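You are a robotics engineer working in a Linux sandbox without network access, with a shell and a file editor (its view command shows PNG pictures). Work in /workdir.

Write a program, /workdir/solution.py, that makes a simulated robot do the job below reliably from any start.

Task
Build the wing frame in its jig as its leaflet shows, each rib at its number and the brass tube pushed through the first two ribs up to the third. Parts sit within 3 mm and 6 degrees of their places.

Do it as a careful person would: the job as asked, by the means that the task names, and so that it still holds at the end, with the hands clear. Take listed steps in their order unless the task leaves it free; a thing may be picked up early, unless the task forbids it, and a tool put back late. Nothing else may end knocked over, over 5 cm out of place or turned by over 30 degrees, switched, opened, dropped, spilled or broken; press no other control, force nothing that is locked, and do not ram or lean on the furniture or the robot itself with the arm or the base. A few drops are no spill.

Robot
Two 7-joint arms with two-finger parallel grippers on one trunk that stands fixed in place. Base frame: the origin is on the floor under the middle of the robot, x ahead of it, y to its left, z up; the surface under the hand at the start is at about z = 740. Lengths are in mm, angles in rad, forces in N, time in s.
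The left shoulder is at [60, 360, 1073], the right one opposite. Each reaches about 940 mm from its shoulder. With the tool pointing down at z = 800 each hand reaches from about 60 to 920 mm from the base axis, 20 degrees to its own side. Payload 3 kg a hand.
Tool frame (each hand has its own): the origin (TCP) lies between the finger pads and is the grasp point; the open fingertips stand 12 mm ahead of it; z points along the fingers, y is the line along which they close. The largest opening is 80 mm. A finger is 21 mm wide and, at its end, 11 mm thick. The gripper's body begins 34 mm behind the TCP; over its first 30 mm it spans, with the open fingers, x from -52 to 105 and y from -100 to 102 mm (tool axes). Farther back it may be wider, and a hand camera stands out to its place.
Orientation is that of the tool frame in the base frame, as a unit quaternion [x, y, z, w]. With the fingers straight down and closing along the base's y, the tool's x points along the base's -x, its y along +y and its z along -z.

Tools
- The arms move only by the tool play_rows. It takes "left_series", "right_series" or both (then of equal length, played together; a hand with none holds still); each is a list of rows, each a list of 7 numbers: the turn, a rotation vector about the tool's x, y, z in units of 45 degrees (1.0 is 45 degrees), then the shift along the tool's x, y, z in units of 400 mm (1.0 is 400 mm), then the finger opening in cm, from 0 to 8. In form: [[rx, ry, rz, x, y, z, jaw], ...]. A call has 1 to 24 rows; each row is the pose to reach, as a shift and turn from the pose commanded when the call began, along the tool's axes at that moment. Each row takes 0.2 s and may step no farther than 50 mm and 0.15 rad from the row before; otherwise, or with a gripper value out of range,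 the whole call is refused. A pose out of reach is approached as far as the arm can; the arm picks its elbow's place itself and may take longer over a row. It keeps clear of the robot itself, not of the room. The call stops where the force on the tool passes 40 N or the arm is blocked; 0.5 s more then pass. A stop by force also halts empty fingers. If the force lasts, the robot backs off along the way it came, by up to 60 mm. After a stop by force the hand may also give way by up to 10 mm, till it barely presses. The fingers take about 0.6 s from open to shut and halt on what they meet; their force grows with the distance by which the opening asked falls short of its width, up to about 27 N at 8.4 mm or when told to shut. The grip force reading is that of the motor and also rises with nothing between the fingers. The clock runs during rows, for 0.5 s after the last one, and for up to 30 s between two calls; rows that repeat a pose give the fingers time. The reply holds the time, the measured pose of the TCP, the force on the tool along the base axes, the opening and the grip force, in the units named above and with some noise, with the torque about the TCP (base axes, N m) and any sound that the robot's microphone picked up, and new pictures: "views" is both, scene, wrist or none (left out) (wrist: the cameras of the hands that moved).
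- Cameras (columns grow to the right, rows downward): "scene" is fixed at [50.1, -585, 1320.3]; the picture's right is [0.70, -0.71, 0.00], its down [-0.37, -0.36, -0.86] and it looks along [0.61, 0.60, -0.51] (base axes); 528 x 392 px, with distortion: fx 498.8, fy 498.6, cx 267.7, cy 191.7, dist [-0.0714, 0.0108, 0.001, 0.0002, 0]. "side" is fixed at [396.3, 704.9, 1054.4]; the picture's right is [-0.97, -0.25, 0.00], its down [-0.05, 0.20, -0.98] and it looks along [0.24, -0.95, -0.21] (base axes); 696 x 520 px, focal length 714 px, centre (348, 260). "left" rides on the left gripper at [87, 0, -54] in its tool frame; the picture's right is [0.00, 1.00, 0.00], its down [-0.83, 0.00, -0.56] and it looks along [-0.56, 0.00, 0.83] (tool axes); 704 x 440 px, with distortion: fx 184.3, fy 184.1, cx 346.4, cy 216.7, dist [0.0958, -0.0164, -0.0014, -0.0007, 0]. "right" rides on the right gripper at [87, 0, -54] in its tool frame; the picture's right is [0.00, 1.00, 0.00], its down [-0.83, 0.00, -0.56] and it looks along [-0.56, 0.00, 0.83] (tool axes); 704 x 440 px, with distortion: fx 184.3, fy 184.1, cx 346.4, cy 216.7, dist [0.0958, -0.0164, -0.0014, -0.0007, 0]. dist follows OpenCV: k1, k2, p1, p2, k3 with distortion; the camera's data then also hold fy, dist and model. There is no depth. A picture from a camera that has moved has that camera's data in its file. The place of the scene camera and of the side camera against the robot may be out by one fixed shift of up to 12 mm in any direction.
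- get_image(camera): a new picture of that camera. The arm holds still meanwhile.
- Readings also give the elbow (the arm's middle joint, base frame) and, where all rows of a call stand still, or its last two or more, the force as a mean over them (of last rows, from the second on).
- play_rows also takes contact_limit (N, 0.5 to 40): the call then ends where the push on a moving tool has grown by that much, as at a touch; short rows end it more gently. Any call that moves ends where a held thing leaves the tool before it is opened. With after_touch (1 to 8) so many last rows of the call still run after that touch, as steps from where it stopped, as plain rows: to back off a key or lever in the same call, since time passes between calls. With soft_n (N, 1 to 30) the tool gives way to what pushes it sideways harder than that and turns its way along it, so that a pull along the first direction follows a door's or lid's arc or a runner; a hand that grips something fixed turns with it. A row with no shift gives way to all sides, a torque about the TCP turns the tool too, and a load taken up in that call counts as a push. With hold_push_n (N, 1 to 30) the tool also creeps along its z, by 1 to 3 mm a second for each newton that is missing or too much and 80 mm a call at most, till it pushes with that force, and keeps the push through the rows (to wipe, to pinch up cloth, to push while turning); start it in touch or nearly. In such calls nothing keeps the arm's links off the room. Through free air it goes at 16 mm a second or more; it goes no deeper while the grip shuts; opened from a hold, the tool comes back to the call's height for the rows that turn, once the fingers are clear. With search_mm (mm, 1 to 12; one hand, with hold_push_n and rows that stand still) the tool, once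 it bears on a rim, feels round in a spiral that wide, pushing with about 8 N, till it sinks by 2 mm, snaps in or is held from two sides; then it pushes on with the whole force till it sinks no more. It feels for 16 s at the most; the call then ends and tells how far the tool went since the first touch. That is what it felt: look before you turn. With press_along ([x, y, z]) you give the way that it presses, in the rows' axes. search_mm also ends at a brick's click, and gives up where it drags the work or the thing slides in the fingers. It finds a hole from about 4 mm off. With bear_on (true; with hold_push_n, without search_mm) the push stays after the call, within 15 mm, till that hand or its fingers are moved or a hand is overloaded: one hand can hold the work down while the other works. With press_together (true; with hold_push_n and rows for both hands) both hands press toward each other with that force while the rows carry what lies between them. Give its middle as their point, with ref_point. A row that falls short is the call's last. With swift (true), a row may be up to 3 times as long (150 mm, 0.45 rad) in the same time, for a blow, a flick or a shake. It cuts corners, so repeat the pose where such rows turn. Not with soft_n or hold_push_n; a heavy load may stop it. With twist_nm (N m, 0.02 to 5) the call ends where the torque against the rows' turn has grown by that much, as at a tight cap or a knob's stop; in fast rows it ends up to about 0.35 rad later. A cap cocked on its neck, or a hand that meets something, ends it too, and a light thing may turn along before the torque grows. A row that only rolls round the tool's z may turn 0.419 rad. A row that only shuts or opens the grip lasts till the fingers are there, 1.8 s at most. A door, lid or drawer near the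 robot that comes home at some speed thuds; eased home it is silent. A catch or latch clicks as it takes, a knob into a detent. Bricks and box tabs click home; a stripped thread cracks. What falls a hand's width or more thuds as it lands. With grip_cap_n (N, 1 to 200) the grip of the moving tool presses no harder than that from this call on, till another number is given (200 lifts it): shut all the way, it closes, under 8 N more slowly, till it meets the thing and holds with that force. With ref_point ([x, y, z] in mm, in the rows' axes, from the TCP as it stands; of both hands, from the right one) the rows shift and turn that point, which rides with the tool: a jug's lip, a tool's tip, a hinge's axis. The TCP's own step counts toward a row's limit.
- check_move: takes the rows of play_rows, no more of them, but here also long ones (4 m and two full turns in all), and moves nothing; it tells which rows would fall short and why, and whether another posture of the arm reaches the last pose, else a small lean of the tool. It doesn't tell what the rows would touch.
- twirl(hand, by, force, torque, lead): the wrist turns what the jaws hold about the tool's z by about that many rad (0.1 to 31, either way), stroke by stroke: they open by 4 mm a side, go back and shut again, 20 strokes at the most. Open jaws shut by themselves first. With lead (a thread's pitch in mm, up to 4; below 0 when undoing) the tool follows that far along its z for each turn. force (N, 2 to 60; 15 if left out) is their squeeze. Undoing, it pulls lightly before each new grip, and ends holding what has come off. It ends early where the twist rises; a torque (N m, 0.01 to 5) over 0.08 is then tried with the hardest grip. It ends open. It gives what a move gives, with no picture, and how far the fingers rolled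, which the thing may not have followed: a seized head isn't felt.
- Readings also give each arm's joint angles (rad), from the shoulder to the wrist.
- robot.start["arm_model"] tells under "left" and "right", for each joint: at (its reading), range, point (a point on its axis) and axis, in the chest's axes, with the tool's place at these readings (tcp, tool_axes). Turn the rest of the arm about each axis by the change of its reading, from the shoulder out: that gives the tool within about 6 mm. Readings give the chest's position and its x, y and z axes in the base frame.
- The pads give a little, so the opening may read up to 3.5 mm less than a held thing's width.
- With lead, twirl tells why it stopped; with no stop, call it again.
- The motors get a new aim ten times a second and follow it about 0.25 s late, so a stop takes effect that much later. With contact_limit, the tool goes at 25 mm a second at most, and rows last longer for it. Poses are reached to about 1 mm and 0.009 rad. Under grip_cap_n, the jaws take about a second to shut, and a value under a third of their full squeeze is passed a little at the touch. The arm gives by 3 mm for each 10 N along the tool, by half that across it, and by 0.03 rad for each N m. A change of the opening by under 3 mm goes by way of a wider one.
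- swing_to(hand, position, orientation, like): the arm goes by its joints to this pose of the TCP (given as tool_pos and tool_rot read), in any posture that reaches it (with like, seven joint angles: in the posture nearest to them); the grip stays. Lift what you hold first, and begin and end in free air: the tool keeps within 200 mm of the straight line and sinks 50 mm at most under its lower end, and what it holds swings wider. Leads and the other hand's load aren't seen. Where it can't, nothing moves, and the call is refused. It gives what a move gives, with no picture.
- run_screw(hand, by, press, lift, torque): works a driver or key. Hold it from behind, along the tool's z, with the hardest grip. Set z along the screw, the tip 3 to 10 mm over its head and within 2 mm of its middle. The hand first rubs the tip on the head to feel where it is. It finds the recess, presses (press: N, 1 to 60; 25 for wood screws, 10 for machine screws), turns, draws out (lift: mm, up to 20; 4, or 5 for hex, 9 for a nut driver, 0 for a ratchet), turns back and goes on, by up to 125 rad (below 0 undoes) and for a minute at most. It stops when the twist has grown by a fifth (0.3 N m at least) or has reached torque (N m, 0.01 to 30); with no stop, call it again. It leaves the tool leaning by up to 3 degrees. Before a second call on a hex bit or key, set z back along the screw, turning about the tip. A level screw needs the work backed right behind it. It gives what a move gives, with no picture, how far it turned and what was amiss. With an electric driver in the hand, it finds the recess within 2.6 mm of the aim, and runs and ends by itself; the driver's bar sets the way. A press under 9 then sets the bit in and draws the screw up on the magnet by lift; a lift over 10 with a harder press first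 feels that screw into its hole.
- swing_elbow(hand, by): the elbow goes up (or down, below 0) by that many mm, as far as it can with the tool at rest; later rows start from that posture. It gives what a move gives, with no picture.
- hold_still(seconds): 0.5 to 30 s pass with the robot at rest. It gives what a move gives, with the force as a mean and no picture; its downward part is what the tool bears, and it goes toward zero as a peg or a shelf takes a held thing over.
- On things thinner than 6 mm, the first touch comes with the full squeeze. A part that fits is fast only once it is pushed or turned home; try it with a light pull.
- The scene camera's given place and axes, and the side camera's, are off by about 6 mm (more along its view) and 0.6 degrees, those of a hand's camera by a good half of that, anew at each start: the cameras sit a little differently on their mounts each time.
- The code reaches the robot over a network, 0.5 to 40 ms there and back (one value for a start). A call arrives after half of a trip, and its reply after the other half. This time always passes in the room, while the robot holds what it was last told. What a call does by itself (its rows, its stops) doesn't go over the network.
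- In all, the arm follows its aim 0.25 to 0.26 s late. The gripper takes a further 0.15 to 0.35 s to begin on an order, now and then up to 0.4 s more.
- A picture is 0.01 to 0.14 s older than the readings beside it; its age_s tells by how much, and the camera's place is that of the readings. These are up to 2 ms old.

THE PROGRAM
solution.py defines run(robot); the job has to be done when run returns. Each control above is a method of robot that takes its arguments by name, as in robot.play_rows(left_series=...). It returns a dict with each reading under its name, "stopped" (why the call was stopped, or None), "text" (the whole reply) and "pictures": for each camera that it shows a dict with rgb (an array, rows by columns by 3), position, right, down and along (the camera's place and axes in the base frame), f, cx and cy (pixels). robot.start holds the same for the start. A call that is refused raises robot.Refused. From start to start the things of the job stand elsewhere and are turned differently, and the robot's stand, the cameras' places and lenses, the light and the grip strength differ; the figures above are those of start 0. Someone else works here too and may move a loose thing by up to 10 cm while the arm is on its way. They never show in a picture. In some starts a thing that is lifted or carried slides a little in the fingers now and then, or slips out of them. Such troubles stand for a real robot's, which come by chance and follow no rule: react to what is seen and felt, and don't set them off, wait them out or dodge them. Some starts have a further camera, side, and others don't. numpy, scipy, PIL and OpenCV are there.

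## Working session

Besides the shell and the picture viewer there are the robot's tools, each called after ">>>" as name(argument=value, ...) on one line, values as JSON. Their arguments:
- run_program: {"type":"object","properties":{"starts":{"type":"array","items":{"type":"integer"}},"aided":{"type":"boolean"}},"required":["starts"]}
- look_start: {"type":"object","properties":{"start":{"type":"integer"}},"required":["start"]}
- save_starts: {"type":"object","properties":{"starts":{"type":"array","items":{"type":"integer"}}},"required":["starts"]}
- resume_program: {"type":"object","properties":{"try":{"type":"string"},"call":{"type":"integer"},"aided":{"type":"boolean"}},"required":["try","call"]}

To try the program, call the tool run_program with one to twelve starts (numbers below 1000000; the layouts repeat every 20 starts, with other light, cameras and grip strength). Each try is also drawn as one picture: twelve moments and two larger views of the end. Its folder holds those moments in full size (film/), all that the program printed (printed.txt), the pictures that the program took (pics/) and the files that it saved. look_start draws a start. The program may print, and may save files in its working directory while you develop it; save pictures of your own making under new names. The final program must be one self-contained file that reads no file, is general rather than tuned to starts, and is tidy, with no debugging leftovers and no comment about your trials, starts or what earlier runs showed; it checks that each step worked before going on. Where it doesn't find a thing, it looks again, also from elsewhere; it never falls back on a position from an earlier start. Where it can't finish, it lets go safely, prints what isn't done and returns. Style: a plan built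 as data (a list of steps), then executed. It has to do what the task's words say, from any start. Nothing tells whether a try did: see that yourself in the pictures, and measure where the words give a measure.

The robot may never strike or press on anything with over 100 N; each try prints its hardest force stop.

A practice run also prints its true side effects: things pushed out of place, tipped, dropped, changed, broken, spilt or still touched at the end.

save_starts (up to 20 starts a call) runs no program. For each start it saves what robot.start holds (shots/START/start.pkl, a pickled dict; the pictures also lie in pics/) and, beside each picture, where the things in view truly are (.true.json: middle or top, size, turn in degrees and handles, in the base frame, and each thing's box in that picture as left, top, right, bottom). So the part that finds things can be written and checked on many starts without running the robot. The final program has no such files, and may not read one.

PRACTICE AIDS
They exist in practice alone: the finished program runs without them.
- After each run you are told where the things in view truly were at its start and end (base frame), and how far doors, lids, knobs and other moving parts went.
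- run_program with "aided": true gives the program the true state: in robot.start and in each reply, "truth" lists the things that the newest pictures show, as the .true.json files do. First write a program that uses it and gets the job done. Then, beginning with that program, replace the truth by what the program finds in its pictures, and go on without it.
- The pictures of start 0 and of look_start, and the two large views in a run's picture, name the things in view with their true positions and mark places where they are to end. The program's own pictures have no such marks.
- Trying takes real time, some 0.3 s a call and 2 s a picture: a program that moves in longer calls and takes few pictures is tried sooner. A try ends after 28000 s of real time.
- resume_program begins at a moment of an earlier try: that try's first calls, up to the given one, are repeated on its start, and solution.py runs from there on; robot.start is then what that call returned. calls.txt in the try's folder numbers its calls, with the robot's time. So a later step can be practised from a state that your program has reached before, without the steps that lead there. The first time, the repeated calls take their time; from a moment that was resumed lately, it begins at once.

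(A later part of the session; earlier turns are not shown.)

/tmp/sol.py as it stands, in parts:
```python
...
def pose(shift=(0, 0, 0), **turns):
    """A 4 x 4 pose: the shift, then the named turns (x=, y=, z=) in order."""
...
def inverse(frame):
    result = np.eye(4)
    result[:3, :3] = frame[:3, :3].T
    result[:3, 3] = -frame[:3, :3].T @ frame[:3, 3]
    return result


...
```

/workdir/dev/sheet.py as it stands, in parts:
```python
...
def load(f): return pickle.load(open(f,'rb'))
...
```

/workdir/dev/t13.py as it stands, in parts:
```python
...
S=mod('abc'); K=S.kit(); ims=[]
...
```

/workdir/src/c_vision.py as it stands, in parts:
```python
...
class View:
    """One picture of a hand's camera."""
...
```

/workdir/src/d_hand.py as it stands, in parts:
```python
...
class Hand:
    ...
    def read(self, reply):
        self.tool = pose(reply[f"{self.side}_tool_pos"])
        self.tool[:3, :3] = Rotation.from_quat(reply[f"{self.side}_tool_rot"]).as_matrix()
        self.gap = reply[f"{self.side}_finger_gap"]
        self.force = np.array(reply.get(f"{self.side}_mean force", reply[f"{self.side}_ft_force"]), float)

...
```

```bash
cd /workdir && cat src/c_vision.py src/d_hand.py; echo ------; cat dev/off.py; echo -----; cat dev/t13.py; echo ----; cat dev/survey_hook.py
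```

```text
# ---------------------------------------------------------------- vision

class View:
    """One picture of a hand's camera."""

    def __init__(self, hand, picture):
        self.hand, self.tool = hand, hand.tool
        self.rgb = np.asarray(picture["rgb"], np.float32)
        self.focal = np.array([picture["f"], picture.get("fy", picture["f"])])
        self.centre = np.array([picture["cx"], picture["cy"]])
        self.dist = picture.get("dist", np.zeros(5))
        self.given = pose(picture["position"])
        self.given[:3, :3] = np.transpose([picture["right"], picture["down"], picture["along"]])
        self.clear = np.zeros(self.rgb.shape[:2], np.uint8)
        self.clear[6:-66, 6:-6] = 1
        for piece in fingers_as_seen(hand.gap):
            outline = cv2.convexHull(np.int32(self.project(apply(self.tool, piece)).round()))
            cv2.fillConvexPoly(self.clear, outline, 0)
            cv2.polylines(self.clear, [outline], True, 0, 1 if hand.gap < 40 else 12)

    @property
    def frame(self):
        return self.given @ self.hand.mount_error

    def project(self, points):
        """The pixels of base-frame points; those out of the lens's range land far outside."""
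        local = apply(inverse(self.frame), points)
        x, y = np.moveaxis(local[..., :2] / np.maximum(local[..., 2:], 1e-3), -1, 0)
        k1, k2, p1, p2, k3 = self.dist
        x, y = np.clip(x, -5, 5), np.clip(y, -5, 5)
        r2 = np.minimum(x * x + y * y, 4.5)
        gain = 1 + r2 * (k1 + r2 * (k2 + r2 * k3))
        bent = (x * gain + 2 * p1 * x * y + p2 * (r2 + 2 * x * x), y * gain + p1 * (r2 + 2 * y * y) + 2 * p2 * x * y)
        return np.stack(bent, -1) * self.focal + self.centre

    def usable(self, pixels):
        """Whether the pixels lie in the picture, clear of the gripper."""
        return sample(self.clear, pixels, order=0) > 0

    def classes(self):
        """How much each pixel looks like wood, dark plastic and paper; the gripper's body gives the white."""
        white = np.median(self.rgb[-40:-5, 200:-200], axis=(0, 1))
        rgb = cv2.GaussianBlur(self.rgb, (0, 0), 0.6) / white
        red, green, blue = np.moveaxis(rgb, -1, 0)
        level = rgb.mean(2)
        wood = ramp((red - blue) / (0.4 * level + 0.6), 0.09, 0.22) * ramp(red - green, -0.08, -0.02)
        plain = np.clip(1 - wood - ramp((green - red) / (level + 0.05), 0.1, 0.22), 0, 1)
        light = ramp(level, 0.45, 0.65)
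        return np.dstack([wood, plain * (1 - light), plain * light]).astype(np.float32)


def ramp(values, low, high):
    return np.clip((values - low) / (high - low), 0, 1)


def sample(image, pixels, order=1):
    return map_coordinates(image, [pixels[..., 1], pixels[..., 0]], order=order)


def overhead(views, mix, points):
    """The mix of classes that the views show on a level grid of points, the steep and near views counting most."""
    total, weights = 0.0, 1e-12
    for view in views:
        pixels = view.project(points).astype(np.float32)
        sight = view.frame[:3, 3] - points
        weight = sight[..., 2] ** 4 / np.sum(sight ** 2, -1) ** 3
        weight *= cv2.remap(view.clear, pixels, None, cv2.INTER_NEAREST)
        total += weight * cv2.remap(view.classes @ np.float32(mix), pixels, None, cv2.INTER_LINEAR)
        weights += weight
    return total / weights


def outline_of(points):
    """The lines (normal and offset) round the points as seen from above."""
    return ConvexHull(points[:, :2]).equations


def stencil(corners, cell):
    """Points and weights that add up to 1 on a footprint and 0 around it; the ends count as much as the middle."""
    low, high = corners[:, :2].min(0), corners[:, :2].max(0)
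    axes = [np.arange(a - 5 * cell, b + 5 * cell, cell / 2) for a, b in zip(low, high)]
    points = np.stack(np.meshgrid(*axes), -1).reshape(-1, 2)
    lines = outline_of(corners)
    outside = (points @ lines[:, :2].T + lines[:, 2]).max(1)
    long = np.argmax(high - low)
    along = points[:, long] - (low + high)[long] / 2
    beyond = np.abs(along) - (high - low)[long] / 2
    abreast = (points[:, 1 - long] > low[1 - long]) & (points[:, 1 - long] < high[1 - long])
    inside, ring = outside < 0, (outside > 1.5 * cell) & (outside < 4.5 * cell)
    weights = (inside / inside.sum() - (ring & (beyond < 0)) / np.sum(ring & (beyond < 0))) / 3
    for end in (along < 0, along > 0):
        within, past = inside & end & (beyond > -4 * cell), ring & end & abreast & (beyond > 0)
        weights += (within / within.sum() - past / past.sum()) / 3
    return points[weights != 0], weights[weights != 0]


def search(views, corners, mix, centre, span, yaws, cell=1.5, taken=()):
    """The best place (score, pose) for a footprint within the span of the centre, whose z is the height to look at.

    The outlines in taken belong to other things and are blanked out.
    """
    points, weights = stencil(corners, cell)
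    radius = int(np.linalg.norm(points, axis=1).max() / cell) + 2
    counts = np.ceil(np.broadcast_to(span, 2) / cell).astype(int)
    xs, ys = (middle + cell * np.arange(-count - radius, count + radius + 1) for middle, count in zip(centre, counts))
    grid = np.stack(np.broadcast_arrays(xs[None], ys[:, None], centre[2]), -1)
    seen = overhead(views, mix, grid).astype(np.float32)
    for other in taken:
        outline = cv2.convexHull(np.int32(((other[:, :2] - (xs[0], ys[0])) / cell).round()))
        cv2.fillConvexPoly(seen, outline, 0)
        cv2.polylines(seen, [outline], True, 0, 2)
    best = (-np.inf, None)
    for yaw in yaws:
        cells = np.int32((points @ pose(z=yaw)[:2, :2].T / cell).round()) + radius
        kernel = np.zeros((2 * radius + 1,) * 2, np.float32)
        np.add.at(kernel, (cells[:, 1], cells[:, 0]), weights)
        _, score, _, (column, row) = cv2.minMaxLoc(cv2.matchTemplate(seen, kernel, cv2.TM_CCORR))
        if score > best[0]:
            best = (score, pose(grid[row + radius, column + radius], z=yaw))
    return best


def outline_samples(view, thing, others):
    """The thing's edges that stand out against the background: points and directions across them, in its frame."""
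    shape, eye = thing.shape, apply(inverse(thing.pose), view.frame[:3, 3])
    sight = shape.points - eye
    facing = np.einsum("ijk,ik->ij", shape.normals, unit(sight))
    rim = (facing[:, 0] * facing[:, 1] < 0) & view.usable(view.project(apply(thing.pose, shape.points)))
    points, sight = shape.points[rim], sight[rim]
    across = unit(np.cross(shape.tangents[rim], sight))
    across *= np.sign(np.einsum("ik,ijk->i", across, shape.normals[rim]))[:, None]
    distance = np.linalg.norm(sight, axis=1)
    pixel = across * distance[:, None] / (1.2 * view.focal[0])
    free = np.isfinite(shape.hit(eye, unit(sight - 1.2 * pixel)))
    for steps in (0.3, 2.5):
        free &= np.isinf(shape.hit(eye, unit(sight + steps * pixel)))
    free &= shape.hit(eye, unit(sight - 0.05 * pixel)) > distance - 1.5
    points, across, tangents, pixel, distance = (a[free] for a in (points, across, shape.tangents[rim], pixel, distance))
    free = np.ones(len(points), bool)
    for other in others:
        into = inverse(other.pose) @ thing.pose
        for steps in (-2, 2.5):
            met = other.bulk.hit(apply(into, eye), unit(points + steps * pixel - eye) @ into[:3, :3].T)
            free &= np.isinf(met) if other.colour == thing.colour and steps > 0 else met > distance - 1.5
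    return points[free], across[free], tangents[free]


def printed_samples(view, thing, others):
    """The points of the thing's printed lines that nothing covers."""
    points, tangents = thing.lines[:, 0], thing.lines[:, 1]
    across = np.cross(tangents, (0, 0, 1))
    free = view.usable(view.project(apply(thing.pose, points)))
    for other in (thing, *others):
        into = inverse(other.pose) @ thing.pose
        eye = apply(inverse(other.pose), view.frame[:3, 3])
        for side in (-2.5, 2.5):
            sight = apply(into, points[free] + side * across[free]) - eye
            free[free] = other.bulk.hit(eye, unit(sight)) > np.linalg.norm(sight, axis=1) - 1
    return points[free], across[free], tangents[free]


def find_edges(view, thing, samples, reach, printed):
    """Looks across each sample for the picture's edge or line, as far as reach pixels.

    Gives the points that were in sight, the pixels found, the directions across them, and which were found.
    """
    points, across, tangents = samples
    pixels, ahead, aside = (view.project(apply(thing.pose, points + 0.1 * step)) for step in (0, tangents, across))
    normals = unit(ahead - pixels) @ [[0, 1], [-1, 0]]
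    normals *= np.sign(np.sum((aside - pixels) * normals, 1))[:, None]
    seen = view.usable(pixels + 2.5 * normals) & view.usable(pixels - 2.5 * normals)
    points, pixels, normals = points[seen], pixels[seen], normals[seen]
    offsets = np.arange(-reach - 5, reach + 5.1, 0.25)
    profiles = sample(view.rgb @ np.float32(thing.colour), pixels[:, None] + normals[:, None] * offsets[:, None])
    if printed:
        strength, least = -gaussian_filter1d(profiles, 6, order=2) * 36, 1.5
    else:
        strength, least = -gaussian_filter1d(profiles, 3.5, order=1) * 4, 3.5
    peaks = np.zeros_like(strength)
    inner = strength[:, 1:-1]
    peaks[:, 1:-1] = inner * ((inner >= strength[:, :-2]) & (inner > strength[:, 2:]))
    best = np.argmax(peaks * (np.abs(offsets) <= reach) * (1 - 0.5 * np.abs(offsets) / reach), 1).clip(1, len(offsets) - 2)
    before, peak, after = (strength[np.arange(len(best)), best + k] for k in (-1, 0, 1))
    offset = offsets[best] + 0.125 * (before - after) / np.minimum(before - 2 * peak + after, -1e-6)
    return points, pixels + normals * offset[:, None], normals, (peak > least) & (np.abs(offset) <= reach)


def fit(views, thing, spread, others=(), reaches=(6, 3, 2), calibrate=False):
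    """Moves the thing's pose till its edges lie on the pictures'; gives the share of them that then do.

    spread: how far the pose may be off, in mm along and degrees about the thing's axes. With calibrate,
    the views are of one hand and the error of its camera's mount is found as well.
    """
    start, swell = thing.pose, 0.0
    firmness = 1 / np.r_[spread[:3], np.radians(spread[3:]), 0.15, np.r_[5, 5, 5, 0.01, 0.01, 0.01][:6 * calibrate]]
    share = 0.0
    for reach in reaches:
        found = [(view, False, *find_edges(view, thing, outline_samples(view, thing, others), reach, False))
                 for view in views]
        if thing.lines is not None:
            found += [(view, True, *find_edges(view, thing, printed_samples(view, thing, others), reach, True))
                      for view in views]
        for _ in range(4):
            slopes, misses, hits = [], [], []
            for view, printed, points, pixels, normals, good in found:
                placed = apply(thing.pose, points)
                now = view.project(placed)
                slope = np.stack([np.sum((view.project(placed + step) - now) * normals, 1) for step in 0.01 * np.eye(3)], 1) / 0.01
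                own, lens = slope @ thing.pose[:3, :3], slope @ view.frame[:3, :3]
                columns = [own, np.cross(points, own), np.full((len(points), 1), 1.0 - printed)]
                if calibrate:
                    columns += [-lens, -np.cross(apply(inverse(view.frame), placed), lens)]
                slopes.append(np.hstack(columns))
                misses.append(np.sum((pixels - now) * normals, 1) - swell * (not printed))
                hits.append(good)
            slopes, misses, hits = map(np.concatenate, (slopes, misses, hits))
            weights = hits / (1 + (misses / (reach / 4)) ** 2)
            off = np.r_[untwist(inverse(start) @ thing.pose), swell, untwist(views[0].hand.mount_error)[:6 * calibrate]]
            step = np.linalg.solve(slopes.T * weights @ slopes + np.diag(firmness ** 2),
                                   slopes.T @ (weights * misses) - firmness ** 2 * off)
            thing.pose = thing.pose @ twist(step[:6])
            swell += step[6]
            if calibrate:
                views[0].hand.mount_error = views[0].hand.mount_error @ twist(step[7:])
        share = np.sum(hits & (np.abs(misses) < 1.0)) / (len(misses) + 5)
    return share


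# ---------------------------------------------------------------- the hands

DOWN = pose(y=180)
CAMERA = np.array([87.0, 0.0, -54.0])
WIDE = 80.0


def tool_pose(place, yaw=0.0, lean=0.0, roll=0.0):
    """Fingers down. At yaw 0 the camera is on the robot's side; lean points the fingers away from it."""
    return pose(place, z=yaw, y=-lean, x=roll) @ DOWN


def camera_pose(place, yaw=0.0, lean=0.0, roll=0.0):
    """The tool's pose that puts its camera at the place."""
    return tool_pose(place, yaw, lean, roll) @ pose(-CAMERA)


class Hand:
    """One arm with its gripper and camera."""

    def __init__(self, robot, side):
        self.robot, self.side = robot, side
        self.sign = 1 if side == "left" else -1
        self.shoulder = np.array([60.0, 360.0 * self.sign, 1073.0])
        self.rest = tool_pose((430, 470 * self.sign, 1010))
        self.mount_error = np.eye(4)
        self.read(robot.start)
        self.aim, self.jaw = self.tool, WIDE

    def read(self, reply):
        self.tool = pose(reply[f"{self.side}_tool_pos"])
        self.tool[:3, :3] = Rotation.from_quat(reply[f"{self.side}_tool_rot"]).as_matrix()
        self.gap = reply[f"{self.side}_finger_gap"]
        self.force = np.array(reply.get(f"{self.side}_mean force", reply[f"{self.side}_ft_force"]), float)

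    def look(self):
        return View(self, self.robot.get_image(camera=self.side)["pictures"][self.side])

    def yaw(self, tool):
        """The tool's yaw, counted within the wrist's travel, and how far that is from the travel's middle."""
        axes = tool @ DOWN
        yaw = np.degrees(np.arctan2(axes[1, 0] - axes[0, 1], axes[0, 0] + axes[1, 1]))
        out = tool[:3, 3] - self.shoulder
        middle = np.degrees(np.arctan2(out[1], out[0])) - 45 * self.sign
        off = (yaw - middle + 180) % 360 - 180
        return middle + off, abs(off)

    def spare_reach(self, tool):
        """How many mm the arm has to spare at this pose; below 0 it is out of reach."""
        if self.yaw(tool)[1] > 148:
            return -1000.0
        out = apply(tool, (0, 0, -207)) - self.shoulder
        along = out @ tool[:3, 2]
        stretch = np.hypot(np.linalg.norm(out - along * tool[:3, 2]) - 88, along)
        return min(710 - stretch, stretch - 260)

    def path(self, start, end, step=45.0):
        """Poses for rows from start to end, turning the way that the wrist allows."""
        yaws = self.yaw(start)[0], self.yaw(end)[0]
        tilts = [pose(z=-yaw) @ moved(tool, -tool[:3, 3]) for yaw, tool in zip(yaws, (start, end))]
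        turn = np.radians(abs(yaws[1] - yaws[0])) + np.linalg.norm(untwist(inverse(tilts[0]) @ tilts[1])[3:])
        shift = end[:3, 3] - start[:3, 3]
        count = int(max(np.linalg.norm(shift) / step, turn / 0.14)) + 1
        return [pose(start[:3, 3] + shift * share, z=np.interp(share, (0, 1), yaws)) @ between(*tilts, share)
                for share in np.arange(1, count + 1) / count]

    def play(self, tools, jaw=None, **options):
        """Runs through the poses, one to a row; tells whether a touch stopped it."""
        self.jaw = self.jaw if jaw is None else float(np.clip(jaw, 0, WIDE))
        for first in range(0, len(tools), 20):
            batch = tools[first:first + 20]
            steps = [untwist(inverse(self.aim) @ tool) for tool in batch]
            rows = [[*map(float, step[3:] / (np.pi / 4)), *map(float, step[:3] / 400), self.jaw / 10] for step in steps]
            reply = self.robot.play_rows(**{f"{self.side}_series": rows}, **options)
            self.read(reply)
            miss = untwist(inverse(batch[-1]) @ self.tool)
            if reply["stopped"] or np.linalg.norm(miss[:3]) > 5 or np.linalg.norm(miss[3:]) > 0.04:
                self.aim = self.tool
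                if reply["stopped"] and "contact_limit" in options:
                    return True
                raise Setback(f"the {self.side} hand fell short: {reply['stopped'] or 'out of reach'}")
            # The rows count from the robot's own aim, which the readings show only roughly.
            self.aim = between(batch[-1], self.tool, 0.25 if np.linalg.norm(self.force) < 1 else 0.0)
        return False

    def go(self, *stops, jaw=None, step=45.0, settle=1, **options):
        tools = [self.aim]
        for stop in stops:
            tools += self.path(tools[-1], stop, step)
        return self.play(tools[1:] + tools[-1:] * settle, jaw, **options)

    def feel(self, goal, limit=2.0, step=0.8):
        """Moves slowly toward the goal; tells whether it touched something on the way."""
        return self.go(goal, step=step, settle=0, contact_limit=limit)

    def set_jaw(self, opening, **options):
        self.play([self.aim] * 4, opening, **options)
------
import sys,json,glob,os,pickle,types,time
import numpy as np, cv2
from PIL import Image
np.set_printoptions(precision=2,suppress=True,linewidth=170)
def src(chunks='abcde'):
    return ''.join(open(f).read() for f in sorted(glob.glob('/workdir/src/*.py')) if os.path.basename(f)[0] in chunks)
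def mod(chunks='abcdefgh'):
    m=types.ModuleType('sol'); sys.modules['sol']=m; open('/tmp/sol.py','w').write(src(chunks)); exec(compile(src(chunks),'/tmp/sol.py','exec'),m.__dict__); return m
MOUNT=None
def views(S,run,hands=None,gap=80):
    hands=hands or {s:types.SimpleNamespace(side=s,gap=gap,tool=None,mount_error=np.eye(4)) for s in ('left','right')}
    M=S.twist(np.array([87,0,-53.4,-0.467,-0.468,1.519])); out=[]
    for f in sorted(glob.glob(run+'/pics/*.png')):
        n=os.path.basename(f)[:-4]; side=n.split('_')[1]
        if side not in hands or n.startswith('000'): continue
        p=json.load(open(f[:-4]+'.json')); p['rgb']=np.array(Image.open(f).convert('RGB'))
        v=S.View(hands[side],p); v.tool=v.given@S.inverse(M); v.name=n; out.append(v)
    return out
def grid(ims,cols,f='/workdir/pics/sheet.png'):
    ims=[np.clip(i,0,255).astype(np.uint8) for i in ims]; h=max(i.shape[0] for i in ims); w=max(i.shape[1] for i in ims)
    ims=[np.pad(i,((0,h+2-i.shape[0]),(0,w+2-i.shape[1]),(0,0))) for i in ims]
    while len(ims)%cols: ims.append(0*ims[0])
    Image.fromarray(np.vstack([np.hstack(ims[i:i+cols]) for i in range(0,len(ims),cols)])).save(f)
def overlay(S,v,things,others=(),sc=2,mask=False):
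    im=cv2.resize((255*(v.rgb/255.)**0.75).astype(np.uint8),None,fx=sc,fy=sc,interpolation=cv2.INTER_CUBIC)
    if mask:
        m=cv2.resize(v.clear,None,fx=sc,fy=sc,interpolation=cv2.INTER_NEAREST); im[m==0]=(im[m==0]*[1,.6,1]).astype(np.uint8)
    for t in things:
        smp=S.outline_samples(v,t,[o for o in others if o is not t]); p,px,n,g=S.find_edges(v,t,smp,2,False)
        uv=v.project(S.apply(t.pose,p)); g=g&(abs(np.sum((px-uv)*n,1))<1)
        for u,k in zip(uv,g): cv2.circle(im,tuple(np.round((u+.5)*sc-.5).astype(int)),1,(0,255,255) if k else (255,0,0),-1)
    return im
-----
from off import *
S=mod('abc'); K=S.kit(); ims=[]
for run in ('runs/009_start13','runs/009_start16'):
    V=views(S,run); J=K['jig']
    t=time.time(); R=[v for v in V if v.hand.side=='right']; L=[v for v in V if v.hand.side=='left']
    sc,P=S.search(R[:3],J.bulk.corners,(0,.5,1),(650,-100,754),(200,250),range(-90,90,2),cell=3); print(sc,P[:3,3],S.heading(P),time.time()-t)
    J.pose=P
    for H in (R,L):
        t=time.time(); print(S.fit(H,J,(10,10,10,.3,.3,3),reaches=(10,6,3,2),calibrate=True),time.time()-t,J.pose[:3,3],np.degrees(S.untwist(J.pose)[3:]),S.untwist(H[0].hand.mount_error)*[1,1,1,57,57,57])
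        P=J.pose
        for v in H:
            s=S.fit([v],J,(2,2,2,.1,.1,.5),reaches=(3,2)); print('   ',v.name,round(s,2),S.untwist(S.inverse(P)@J.pose)*[1,1,1,57,57,57]); J.pose=P
        ims.append(overlay(S,H[4],[J],sc=1,mask=True))
grid(ims,2)
----

import pickle
class View:
    def __init__(self,hand,pic): self.pic=pic
def run(robot):
    H={s:Hand(robot,s) for s in ('left','right')}; L,R=H['left'],H['right']
    out=[]; truth={t['name']+(str(t['centre'][0]) if 'spar' in t['name'] else ''):t for t in robot.start['truth']}
    def shot(h,tag):
        rep=robot.get_image(camera=h.side)
        for t in rep.get('truth',[]): truth[t['name']+(str(t['centre'][0]) if 'spar' in t['name'] else '')]=t
        out.append(dict(tag=tag,side=h.side,pic=rep['pictures'][h.side],tool=h.tool,gap=h.gap))
    L.go(L.rest)
    for h,ys in ((R,(-290,-170,-50)),(L,(280,160,40))):
        for y in ys:
            g=camera_pose((680,y,1000),-90*h.sign,-22); h.go(g,settle=2); shot(h,'survey')
        t=truth['wing jig']; J=pose(t['centre'][:2]+[754.2],z=t['yaw']+90)
        for c,yaw,lean in (((-20,0,165),0,-20),((-120,0,95),0,20),((-20,-100,110),80,10),((-20,100,110),-80,10),((-70,-50,120),40,0)):
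            g=J@pose((0,80*h.sign+20,0))@camera_pose(c,yaw,lean)
            assert g[2,3]>815
            if h.spare_reach(g)>0:
                h.go(g,settle=2); shot(h,'calib')
        h.go(moved(h.aim,(0,0,100)),h.rest)
    pickle.dump((out,truth),open('survey.pkl','wb'))
```

```bash
cd /workdir && python - <<'E'
import re
s=open('dev/off.py').read()
s=s.replace("""        v=S.View(hands[side],p); v.tool=v.given@S.inverse(M); v.name=n; out.append(v)""","""        G=S.pose(p['position']); G[:3,:3]=np.transpose([p['right'],p['down'],p['along']])
        hands[side].tool=G@S.inverse(M)
        v=S.View(hands[side],p); v.name=n; out.append(v)""")
open('dev/off.py','w').write(s)
E
ls runs/009_start13/pics | head -50; cat runs/009_start13/pics/$(ls runs/009_start13/pics | grep json | tail -1); python dev/t13.py
```

```text
000_left.json
000_left.png
000_right.json
000_right.png
000_scene.json
000_scene.png
000_side.json
000_side.png
004_right.json
004_right.png
006_right.json
006_right.png
008_right.json
008_right.png
011_right.json
011_right.png
013_right.json
013_right.png
016_right.json
016_right.png
020_right.json
020_right.png
022_right.json
022_right.png
026_left.json
026_left.png
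029_left.json
029_left.png
031_left.json
031_left.png
033_left.json
033_left.png
036_left.json
036_left.png
038_left.json
038_left.png
041_left.json
041_left.png
{"position": [518.8, -119.2, 873.1], "right": [-0.6431, 0.7659, 0.0], "down": [0.6329, 0.5315, 0.563], "along": [0.4311, 0.362, -0.8265], "f": 184.3, "cx": 346.4, "cy": 216.7, "fy": 184.1, "dist": [0.0958, -0.0164, -0.0014, -0.0007, 0], "model": "radial", "age_s": 0.047}0.7680069208145142 [ 590. -172.  754.] 0.0 0.8492519855499268
0.970554405337014 0.9844112396240234 [ 589.2  -169.74  753.92] [ 0.09 -0.    0.  ] [ 0.02  1.35 -0.7  -0.13  0.13  0.1 ]
    004_right 0.98 [ 0.14 -0.02 -0.15 -0.02  0.02 -0.03]
    006_right 0.98 [ 0.17  0.06 -0.37 -0.05  0.01 -0.03]
    008_right 0.98 [-0.07  0.   -0.5   0.02  0.01 -0.01]
    011_right 0.99 [-0.06  0.27  0.08  0.03 -0.06  0.01]
    013_right 0.95 [-0.04 -0.09  0.02  0.    0.    0.07]
    016_right 0.95 [-0.17 -0.11  0.07 -0.11  0.02 -0.03]
    020_right 0.98 [ 0.02 -0.18 -0.07 -0.02 -0.01  0.  ]
    022_right 0.97 [ 0.06 -0.17 -0.02 -0.03  0.03  0.03]
0.9688535453943009 0.7587499618530273 [ 588.22 -169.65  754.68] [ 0.02 -0.03 -0.03] [ 2.17  0.64 -3.17  0.01 -0.11  0.17]
    026_left 0.95 [ 0.26 -0.05 -0.11  0.    0.    0.01]
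    029_left 0.96 [ 0.    0.01  0.15 -0.01 -0.01  0.03]
    031_left 0.97 [ 0.1   0.16 -0.01 -0.01 -0.01  0.02]
    033_left 0.98 [-0.02 -0.09 -0.07  0.01  0.    0.  ]
    036_left 0.94 [-0.12  0.02  0.09  0.02  0.02  0.02]
    038_left 0.97 [ 0.04 -0.03  0.05 -0.04  0.02 -0.01]
    041_left 0.97 [ 0.11  0.05 -0.27  0.07 -0.01  0.02]
0.6771504282951355 [ 638. -217.  754.] 0.0 0.799586296081543
0.946418687036422 1.195340871810913 [ 638.89 -219.83  754.19] [0.01 0.06 0.06] [ 1.57  1.68 -6.87  0.34 -0.18  0.34]
    004_right 0.93 [-0.03 -0.17 -0.21  0.01  0.02 -0.03]
    006_right 0.96 [ 0.04  0.23 -0.11  0.02 -0.02 -0.01]
    008_right 0.96 [ 0.06  0.03  0.04 -0.   -0.02  0.  ]
    011_right 0.97 [-0.04  0.04  0.01  0.01 -0.02  0.02]
    013_right 0.92 [-0.06  0.01  0.1  -0.03  0.04  0.03]
    016_right 0.92 [ 0.16 -0.19  0.08 -0.09 -0.04 -0.07]
    020_right 0.97 [ 0.05 -0.06 -0.08  0.04  0.01 -0.04]
    022_right 0.93 [-0.05 -0.01  0.07 -0.02 -0.   -0.01]
0.9614483493077742 0.65804123878479 [ 638.39 -219.32  753.99] [0.01 0.07 0.01] [-4.43 -1.65 -5.77 -0.27  0.02 -0.1 ]
    026_left 0.0 [0. 0. 0. 0. 0. 0.]
    029_left 0.97 [ 0.03  0.13  0.13 -0.01 -0.   -0.03]
    031_left 0.96 [ 0.01  0.22  0.31 -0.01 -0.   -0.02]
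    034_left 0.95 [-0.02  0.02 -0.05 -0.01  0.02 -0.01]
    036_left 0.97 [-0.03 -0.02  0.02  0.    0.03 -0.02]
    039_left 0.95 [ 0.05 -0.01  0.03 -0.   -0.02  0.03]
```

View /workdir/pics/sheet.png

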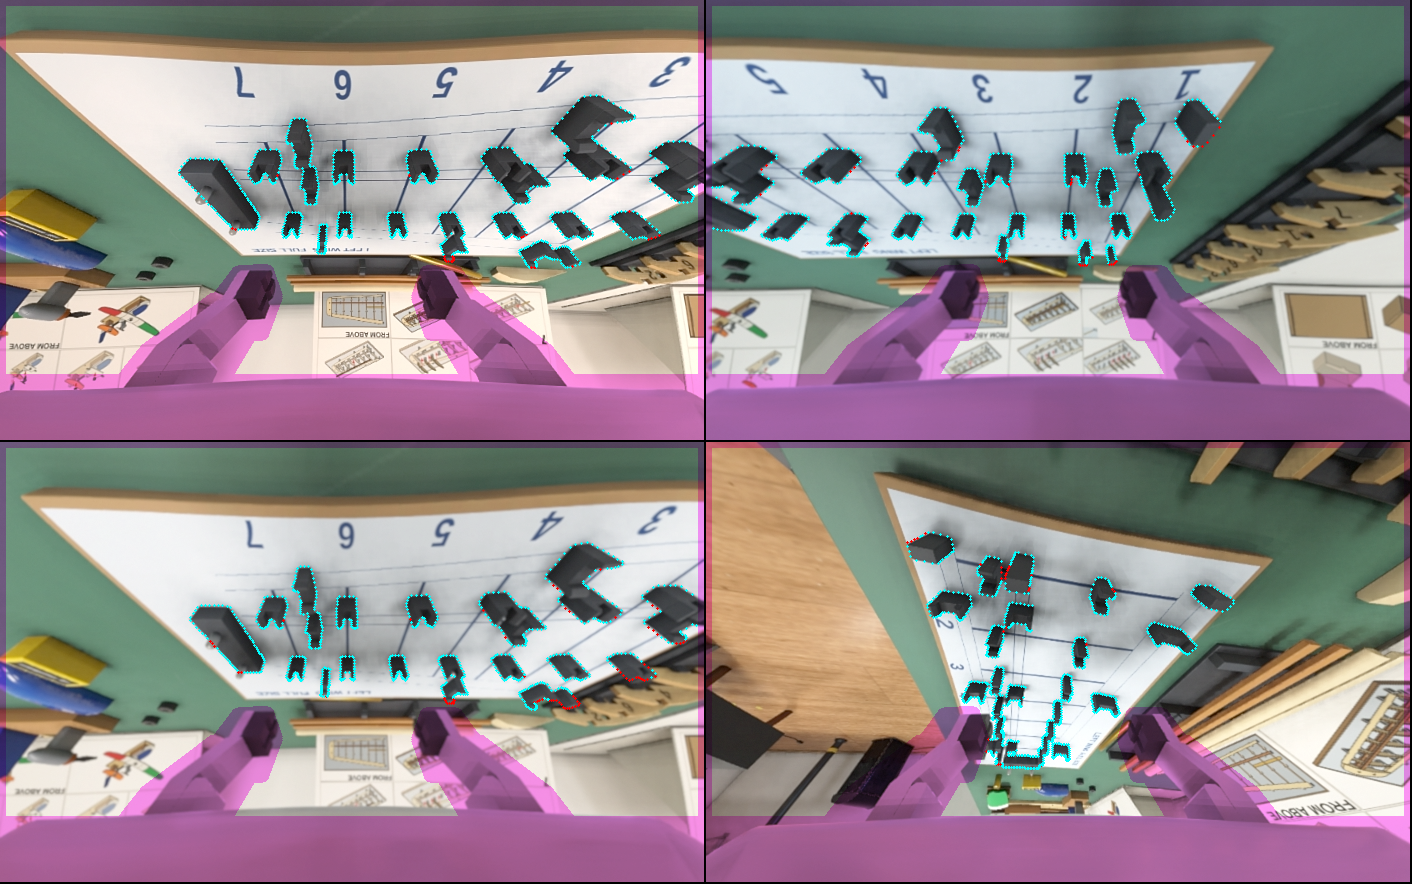

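```bash
cd /workdir && head -30 all.txt; ls shots shots/13 shots/13/pics; python - <<'E'
import json
t=json.load(open('shots/13/pics/000_scene.true.json'))
print(json.dumps(t)[:3500])
E
```

```text
===== 0 [571.4, 175.8, 984.9] [519.7, -371.7, 1037.0] [0.1, -0.0, 1073.3] ['scene', 'right', 'left', 'side'] 184.3 (440, 704, 3) [  50.1 -585.  1320.3]
   balsa leading edge [796.0, -170.0, 763.0] [294.0, 8.0, 10.0] -90.0 [758.0, 768.0]
   balsa tip block [796.0, 156.0, 750.0] [30.0, 103.0, 20.0] 8.0 [740.0, 760.0]
   balsa trailing edge [823.0, -170.0, 761.0] [294.0, 16.0, 6.0] -90.0 [758.0, 763.0]
   brass joiner tube [727.0, -170.0, 762.0] [100.0, 8.0, 8.0] -90.0 [758.0, 766.0]
   brass nose weight [530.0, -470.0, 752.0] [14.0, 14.0, 24.0] -90.0 [740.0, 764.0]
   fifth rib [542.0, 96.0, 762.0] [4.0, 100.0, 20.0] -6.0 [752.0, 772.0]
   first rib [638.0, 94.0, 762.0] [4.0, 132.0, 20.0] -6.0 [752.0, 772.0]
   fourth rib [669.0, 85.0, 762.0] [4.0, 108.0, 20.0] -6.0 [752.0, 772.0]
   rib holder [637.0, 80.0, 749.0] [220.0, 86.0, 19.0] -6.0 [740.0, 759.0]
   second rib [733.0, 83.0, 762.0] [4.0, 124.0, 20.0] -6.0 [752.0, 772.0]
   seventh rib [605.0, 86.0, 762.0] [4.0, 84.0, 20.0] -6.0 [752.0, 772.0]
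   sixth rib [701.0, 78.0, 762.0] [4.0, 92.0, 20.0] -6.0 [752.0, 772.0]
   spruce spar [750.0, -170.0, 761.0] [294.0, 8.0, 6.0] -90.0 [758.0, 764.0]
   spruce spar [773.0, -170.0, 761.0] [294.0, 8.0, 6.0] -90.0 [758.0, 764.0]
   third rib [574.0, 97.0, 762.0] [4.0, 116.0, 20.0] -6.0 [752.0, 772.0]
   wing jig [575.0, -191.0, 763.0] [374.0, 192.0, 47.0] -83.0 [740.0, 787.0]
===== 1 [570.3, 304.3, 1029.9] [591.0, -246.8, 1032.8] [-0.0, -0.0, 1073.1] ['scene', 'right', 'left', 'side'] 184.3 (440, 704, 3) [ 938.4 -403.1 1552.4]
   balsa leading edge [846.0, -70.0, 763.0] [294.0, 8.0, 10.0] -90.0 [758.0, 768.0]
   balsa tip block [823.0, 250.0, 750.0] [30.0, 103.0, 20.0] 17.0 [740.0, 760.0]
   balsa trailing edge [873.0, -70.0, 761.0] [294.0, 16.0, 6.0] -90.0 [758.0, 763.0]
   brass joiner tube [755.0, -15.0, 744.0] [100.0, 8.0, 8.0] 91.0 [740.0, 748.0]
   brass nose weight [580.0, -370.0, 752.0] [14.0, 14.0, 24.0] -90.0 [740.0, 764.0]
   fifth rib [542.0, 237.0, 762.0] [4.0, 100.0, 20.0] -8.0 [752.0, 772.0]
   first rib [638.0, 231.0, 762.0] [4.0, 132.0, 20.0] -8.0 [752.0, 772.0]
   fourth rib [669.0, 221.0, 762.0] [4.0, 108.0, 20.0] -8.0 [752.0, 772.0]
   rib holder [636.0, 216.0, 749.0] [220.0, 86.0, 19.0] -8.0 [740.0, 759.0]
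   second rib [733.0, 216.0, 762.0] [4.0, 124.0, 20.0] -8.0 [752.0, 772.0]
   seventh rib [605.0, 224.0, 762.0] [4.0, 84.0, 20.0] -8.0 [752.0, 772.0]
   sixth rib [700.0, 212.0, 762.0] [4.0, 92.0, 20.0] -8.0 [752.0, 772.0]
shots:
0
1
10
11
12
13
14
15
16
17
18
19
2
3
4
5
6
7
8
9

shots/13:
pics
start.pkl

shots/13/pics:
000_left.json
000_left.png
000_left.true.json
000_right.json
000_right.png
000_right.true.json
000_scene.json
000_scene.png
000_scene.true.json
000_side.json
000_side.png
000_side.true.json
{"time_s": 0.0, "things": [{"name": "wing jig", "centre": [589.0, -170.0, 763.0], "size": [374.0, 192.0, 47.0], "yaw": -90.0, "tilt": 0, "foot_top_z": [740.0, 787.0], "box": [205, 124, 347, 256]}, {"name": "first rib", "centre": [620.0, 157.0, 762.0], "size": [4.0, 132.0, 20.0], "yaw": 0.0, "tilt": 0, "foot_top_z": [752.0, 772.0], "box": [315, 266, 355, 323]}, {"name": "second rib", "centre": [716.0, 155.0, 762.0], "size": [4.0, 124.0, 20.0], "yaw": 0.0, "tilt": 0, "foot_top_z": [752.0, 772.0], "box": [275, 287, 309, 343]}, {"name": "third rib", "centre": [556.0, 152.0, 762.0], "size": [4.0, 116.0, 20.0], "yaw": 0.0, "tilt": 0, "foot_top_z": [752.0, 772.0], "box": [342, 255, 378, 303]}, {"name": "fourth rib", "centre": [652.0, 151.0, 762.0], "size": [4.0, 108.0, 20.0], "yaw": 0.0, "tilt": 0, "foot_top_z": [752.0, 772.0], "box": [304, 275, 335, 322]}, {"name": "fifth rib", "centre": [524.0, 148.0, 762.0], "size": [4.0, 100.0, 20.0], "yaw": 0.0, "tilt": 0, "foot_top_z": [752.0, 772.0], "box": [355, 250, 387, 291]}, {"name": "sixth rib", "centre": [684.0, 147.0, 762.0], "size": [4.0, 92.0, 20.0], "yaw": 0.0, "tilt": 0, "foot_top_z": [752.0, 772.0], "box": [291, 284, 318, 325]}, {"name": "seventh rib", "centre": [588.0, 144.0, 762.0], "size": [4.0, 84.0, 20.0], "yaw": 0.0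, "tilt": 0, "foot_top_z": [752.0, 772.0], "box": [331, 264, 357, 300]}, {"name": "spruce spar", "centre": [750.0, -170.0, 761.0], "size": [294.0, 8.0, 6.0], "yaw": -90.0, "tilt": 0, "foot_top_z": [758.0, 764.0], "box": [184, 160, 237, 251]}, {"name": "spruce spar", "centre": [773.0, -170.0, 761.0], "size": [294.0, 8.0, 6.0], "yaw": -90.0, "tilt": 0, "foot_top_z": [758.0, 764.0], "box": [176, 163, 227, 256]}, {"name": "balsa leading edge", "centre": [796.0, -170.0, 763.0], "size": [294.0, 8.0, 10.0], "yaw": -90.0, "tilt": 0, "foot_top_z": [758.0, 768.0], "box": [167, 166, 217, 260]}, {"name": "balsa trailing edge", "centre": [823.0, -170.0, 761.0], "size": [294.0, 16.0, 6.0], "yaw": -90.0, "tilt": 0, "foot_top_z": [758.0, 763.0], "box": [155, 169, 207, 266]}, {"name": "brass joiner tube", "centre": [714.0, -96.0, 754.0], "size": [100.0, 8.0, 8.0], "yaw": -104.0, "tilt": 12, "foot_top_z": [739.0, 768.0], "box": [231, 206, 242, 237]}, {"name": "balsa tip block", "centre": [770.0, 46.0, 750.0], "size": [30.0, 103.0, 20.0], "yaw": -5.0, "tilt": 0, "foot_top_z": [740.0, 760.0], "box": [229, 260, 257, 305]}, {"name": "blue spares carton", "centre": [560.0, 367.0, 748.0], "size": [56.0, 40.0, 17.0], "yaw": -84.0, "tilt": 0, "foot_top_z": [740.0, 757.0], "box": [406, 356, 448, 398]}, {"name": "red spares carton", "centre": [635.0, 363.0, 748.0], "size": [50.0, 36.0, 17.0], "yaw": -95.0, "tilt": 0, "foot_top_z": [740.0, 757.0], "box": [374, 376, 406, 398]}]}
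```

```bash
cd /workdir && python - <<'E'
import re,ast
cur=None;D={}
for l in open('all.txt'):
    if l.startswith('====='):
        cur=int(l.split()[1]);D[cur]={'hdr':l.strip()}
    else:
        m=re.match(r'\s+(.*?) (\[.*?\]) (\[.*?\]) (\S+) (\[.*\])',l)
        D[cur].setdefault(m[1],[]).append((ast.literal_eval(m[2]),float(m[4])))
for k,d in D.items():
    f=lambda n,i=0:('%4d %4d %4d'%(d[n][i][0][0],d[n][i][0][1],d[n][i][1]) if n in d and len(d[n])>i else ' '*14)
    print('%2d'%k,'J',f('wing jig'),'|H',f('rib holder'),'|B',f('balsa tip block'),'|T',f('brass joiner tube'),'|S',f('spruce spar'),'|TE',f('balsa trailing edge'),d['hdr'].split(']')[0].split('[')[1],'/',d['hdr'].split(']')[1].split('[')[1])
print(set(n for d in D.values() for n in d))
E
```

```text
 0 J  575 -191  -83 |H  637   80   -6 |B  796  156    8 |T  727 -170  -90 |S  750 -170  -90 |TE  823 -170  -90 571.4, 175.8, 984.9 / 519.7, -371.7, 1037.0
 1 J  639  -70  -90 |H  636  216   -8 |B  823  250   17 |T  755  -15   91 |S  800  -70  -90 |TE  873  -70  -90 570.3, 304.3, 1029.9 / 591.0, -246.8, 1032.8
 2 J  539 -220  -90 |H  538   79  -16 |B  721   39  -15 |T  677 -220  -90 |S  700 -220  -90 |TE  773 -220  -90 480.9, 63.8, 1014.4 / 469.5, -287.2, 982.8
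 3 J  639 -120  -90 |H  643  184  -10 |B  809  211   21 |T  762 -108  -90 |S  785 -108  -90 |TE  858 -109  -90 612.3, 258.6, 1062.4 / 646.2, -250.2, 1057.9
 4 J  539 -170  -90 |H  553  155    9 |B  738   89  -13 |T  673 -177  -88 |S  696 -176  -88 |TE  769 -174  -88 610.1, 188.9, 1019.5 / 571.7, -302.5, 1057.3
 5 J  589 -120  -90 |H                |B  788  216   -2 |T  721 -134  -88 |S  744 -133  -88 |TE  817 -130  -88 643.5, 224.4, 1076.4 / 572.4, -333.5, 1021.9
 6 J  539  -70  -90 |H  550  238    1 |B  720  199  -17 |T  668  -51  -92 |S  691  -52  -92 |TE  764  -55  -92 487.5, 308.8, 1045.1 / 642.7, -202.6, 1038.3
 7 J  589 -170  -90 |H  604  130  -18 |B  765  101    9 |T  718 -181  -88 |S  741 -180  -88 |TE  814 -177  -88 617.2, 164.5, 984.5 / 598.9, -349.8, 1046.5
 8 J  589 -120  -90 |H  615  189    4 |B  793  183    3 |T  718  -80   87 |S  741 -102  -90 |TE  814 -101  -90 568.6, 252.1, 1003.6 / 565.7, -283.5, 1082.8
 9 J  589 -220  -90 |H                |B  780   89   21 |T  727 -220  -90 |S  750 -220  -90 |TE  823 -220  -90 651.8, 170.6, 1015.8 / 518.3, -412.3, 1003.4
10 J  589  -70  -90 |H                |B  766  167    8 |T  722  -55  -92 |S  745  -56  -92 |TE  818  -58  -92 591.9, 346.1, 1054.1 / 533.4, -241.7, 1001.6
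11 J  589 -220  -90 |H                |B  769  108  -17 |T  713 -217  -89 |S  736 -217  -89 |TE  809 -216  -89 582.2, 111.5, 1075.1 / 588.3, -365.6, 1021.6
12 J  639 -220  -90 |H  669   81  -16 |B  852   85   -3 |T  765 -202  -92 |S  788 -202  -92 |TE  861 -204  -92 580.1, 116.9, 1015.0 / 578.5, -379.0, 1086.8
13 J  589 -170  -90 |H                |B  770   46   -5 |T  714  -96 -104 |S  750 -170  -90 |TE  823 -170  -90 588.2, 257.0, 1010.3 / 548.0, -303.8, 1012.3
14 J  639 -120  -90 |H                |B  830  137   13 |T  774 -122  -91 |S  797 -122  -91 |TE  870 -123  -91 585.2, 214.8, 1049.6 / 583.8, -330.4, 1016.7
15 J  539 -120  -90 |H  577  159    1 |B  724  203    5 |T  666 -119  -89 |S  689 -118  -89 |TE  762 -117  -89 555.3, 262.0, 1069.7 / 622.9, -278.3, 1054.6
16 J  639 -220  -90 |H  675   39   -1 |B  842    1  -10 |T  755 -282   86 |S  800 -220  -90 |TE  873 -220  -90 550.7, 100.7, 1030.9 / 474.1, -316.3, 1042.1
17 J  539 -170  -90 |H  550  132   20 |B  729  102    3 |T  671 -149  -91 |S  694 -150  -91 |TE  767 -152  -91 620.5, 155.3, 1026.3 / 504.2, -233.7, 1010.4
18 J  539 -120  -90 |H  562  174   -7 |B  724  183    7 |T  677 -120  -90 |S  700 -120  -90 |TE  773 -120  -90 508.7, 146.2, 1020.3 / 474.0, -236.0, 1029.2
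19 J  639  -70  -90 |H                |B  828  266   -2 |T  763  -68  -89 |S  786  -68  -89 |TE  859  -67  -89 457.7, 239.5, 1077.0 / 581.2, -214.0, 1079.3
{'fourth rib', 'blue spares carton', 'second rib', 'wing jig', 'spruce spar', 'hdr', 'yellow flight battery', 'balsa leading edge', 'brass nose weight', 'seventh rib', 'first rib', 'third rib', 'rib holder', 'fifth rib', 'balsa trailing edge', 'red spares carton', 'brass joiner tube', 'balsa tip block', 'sixth rib'}
```

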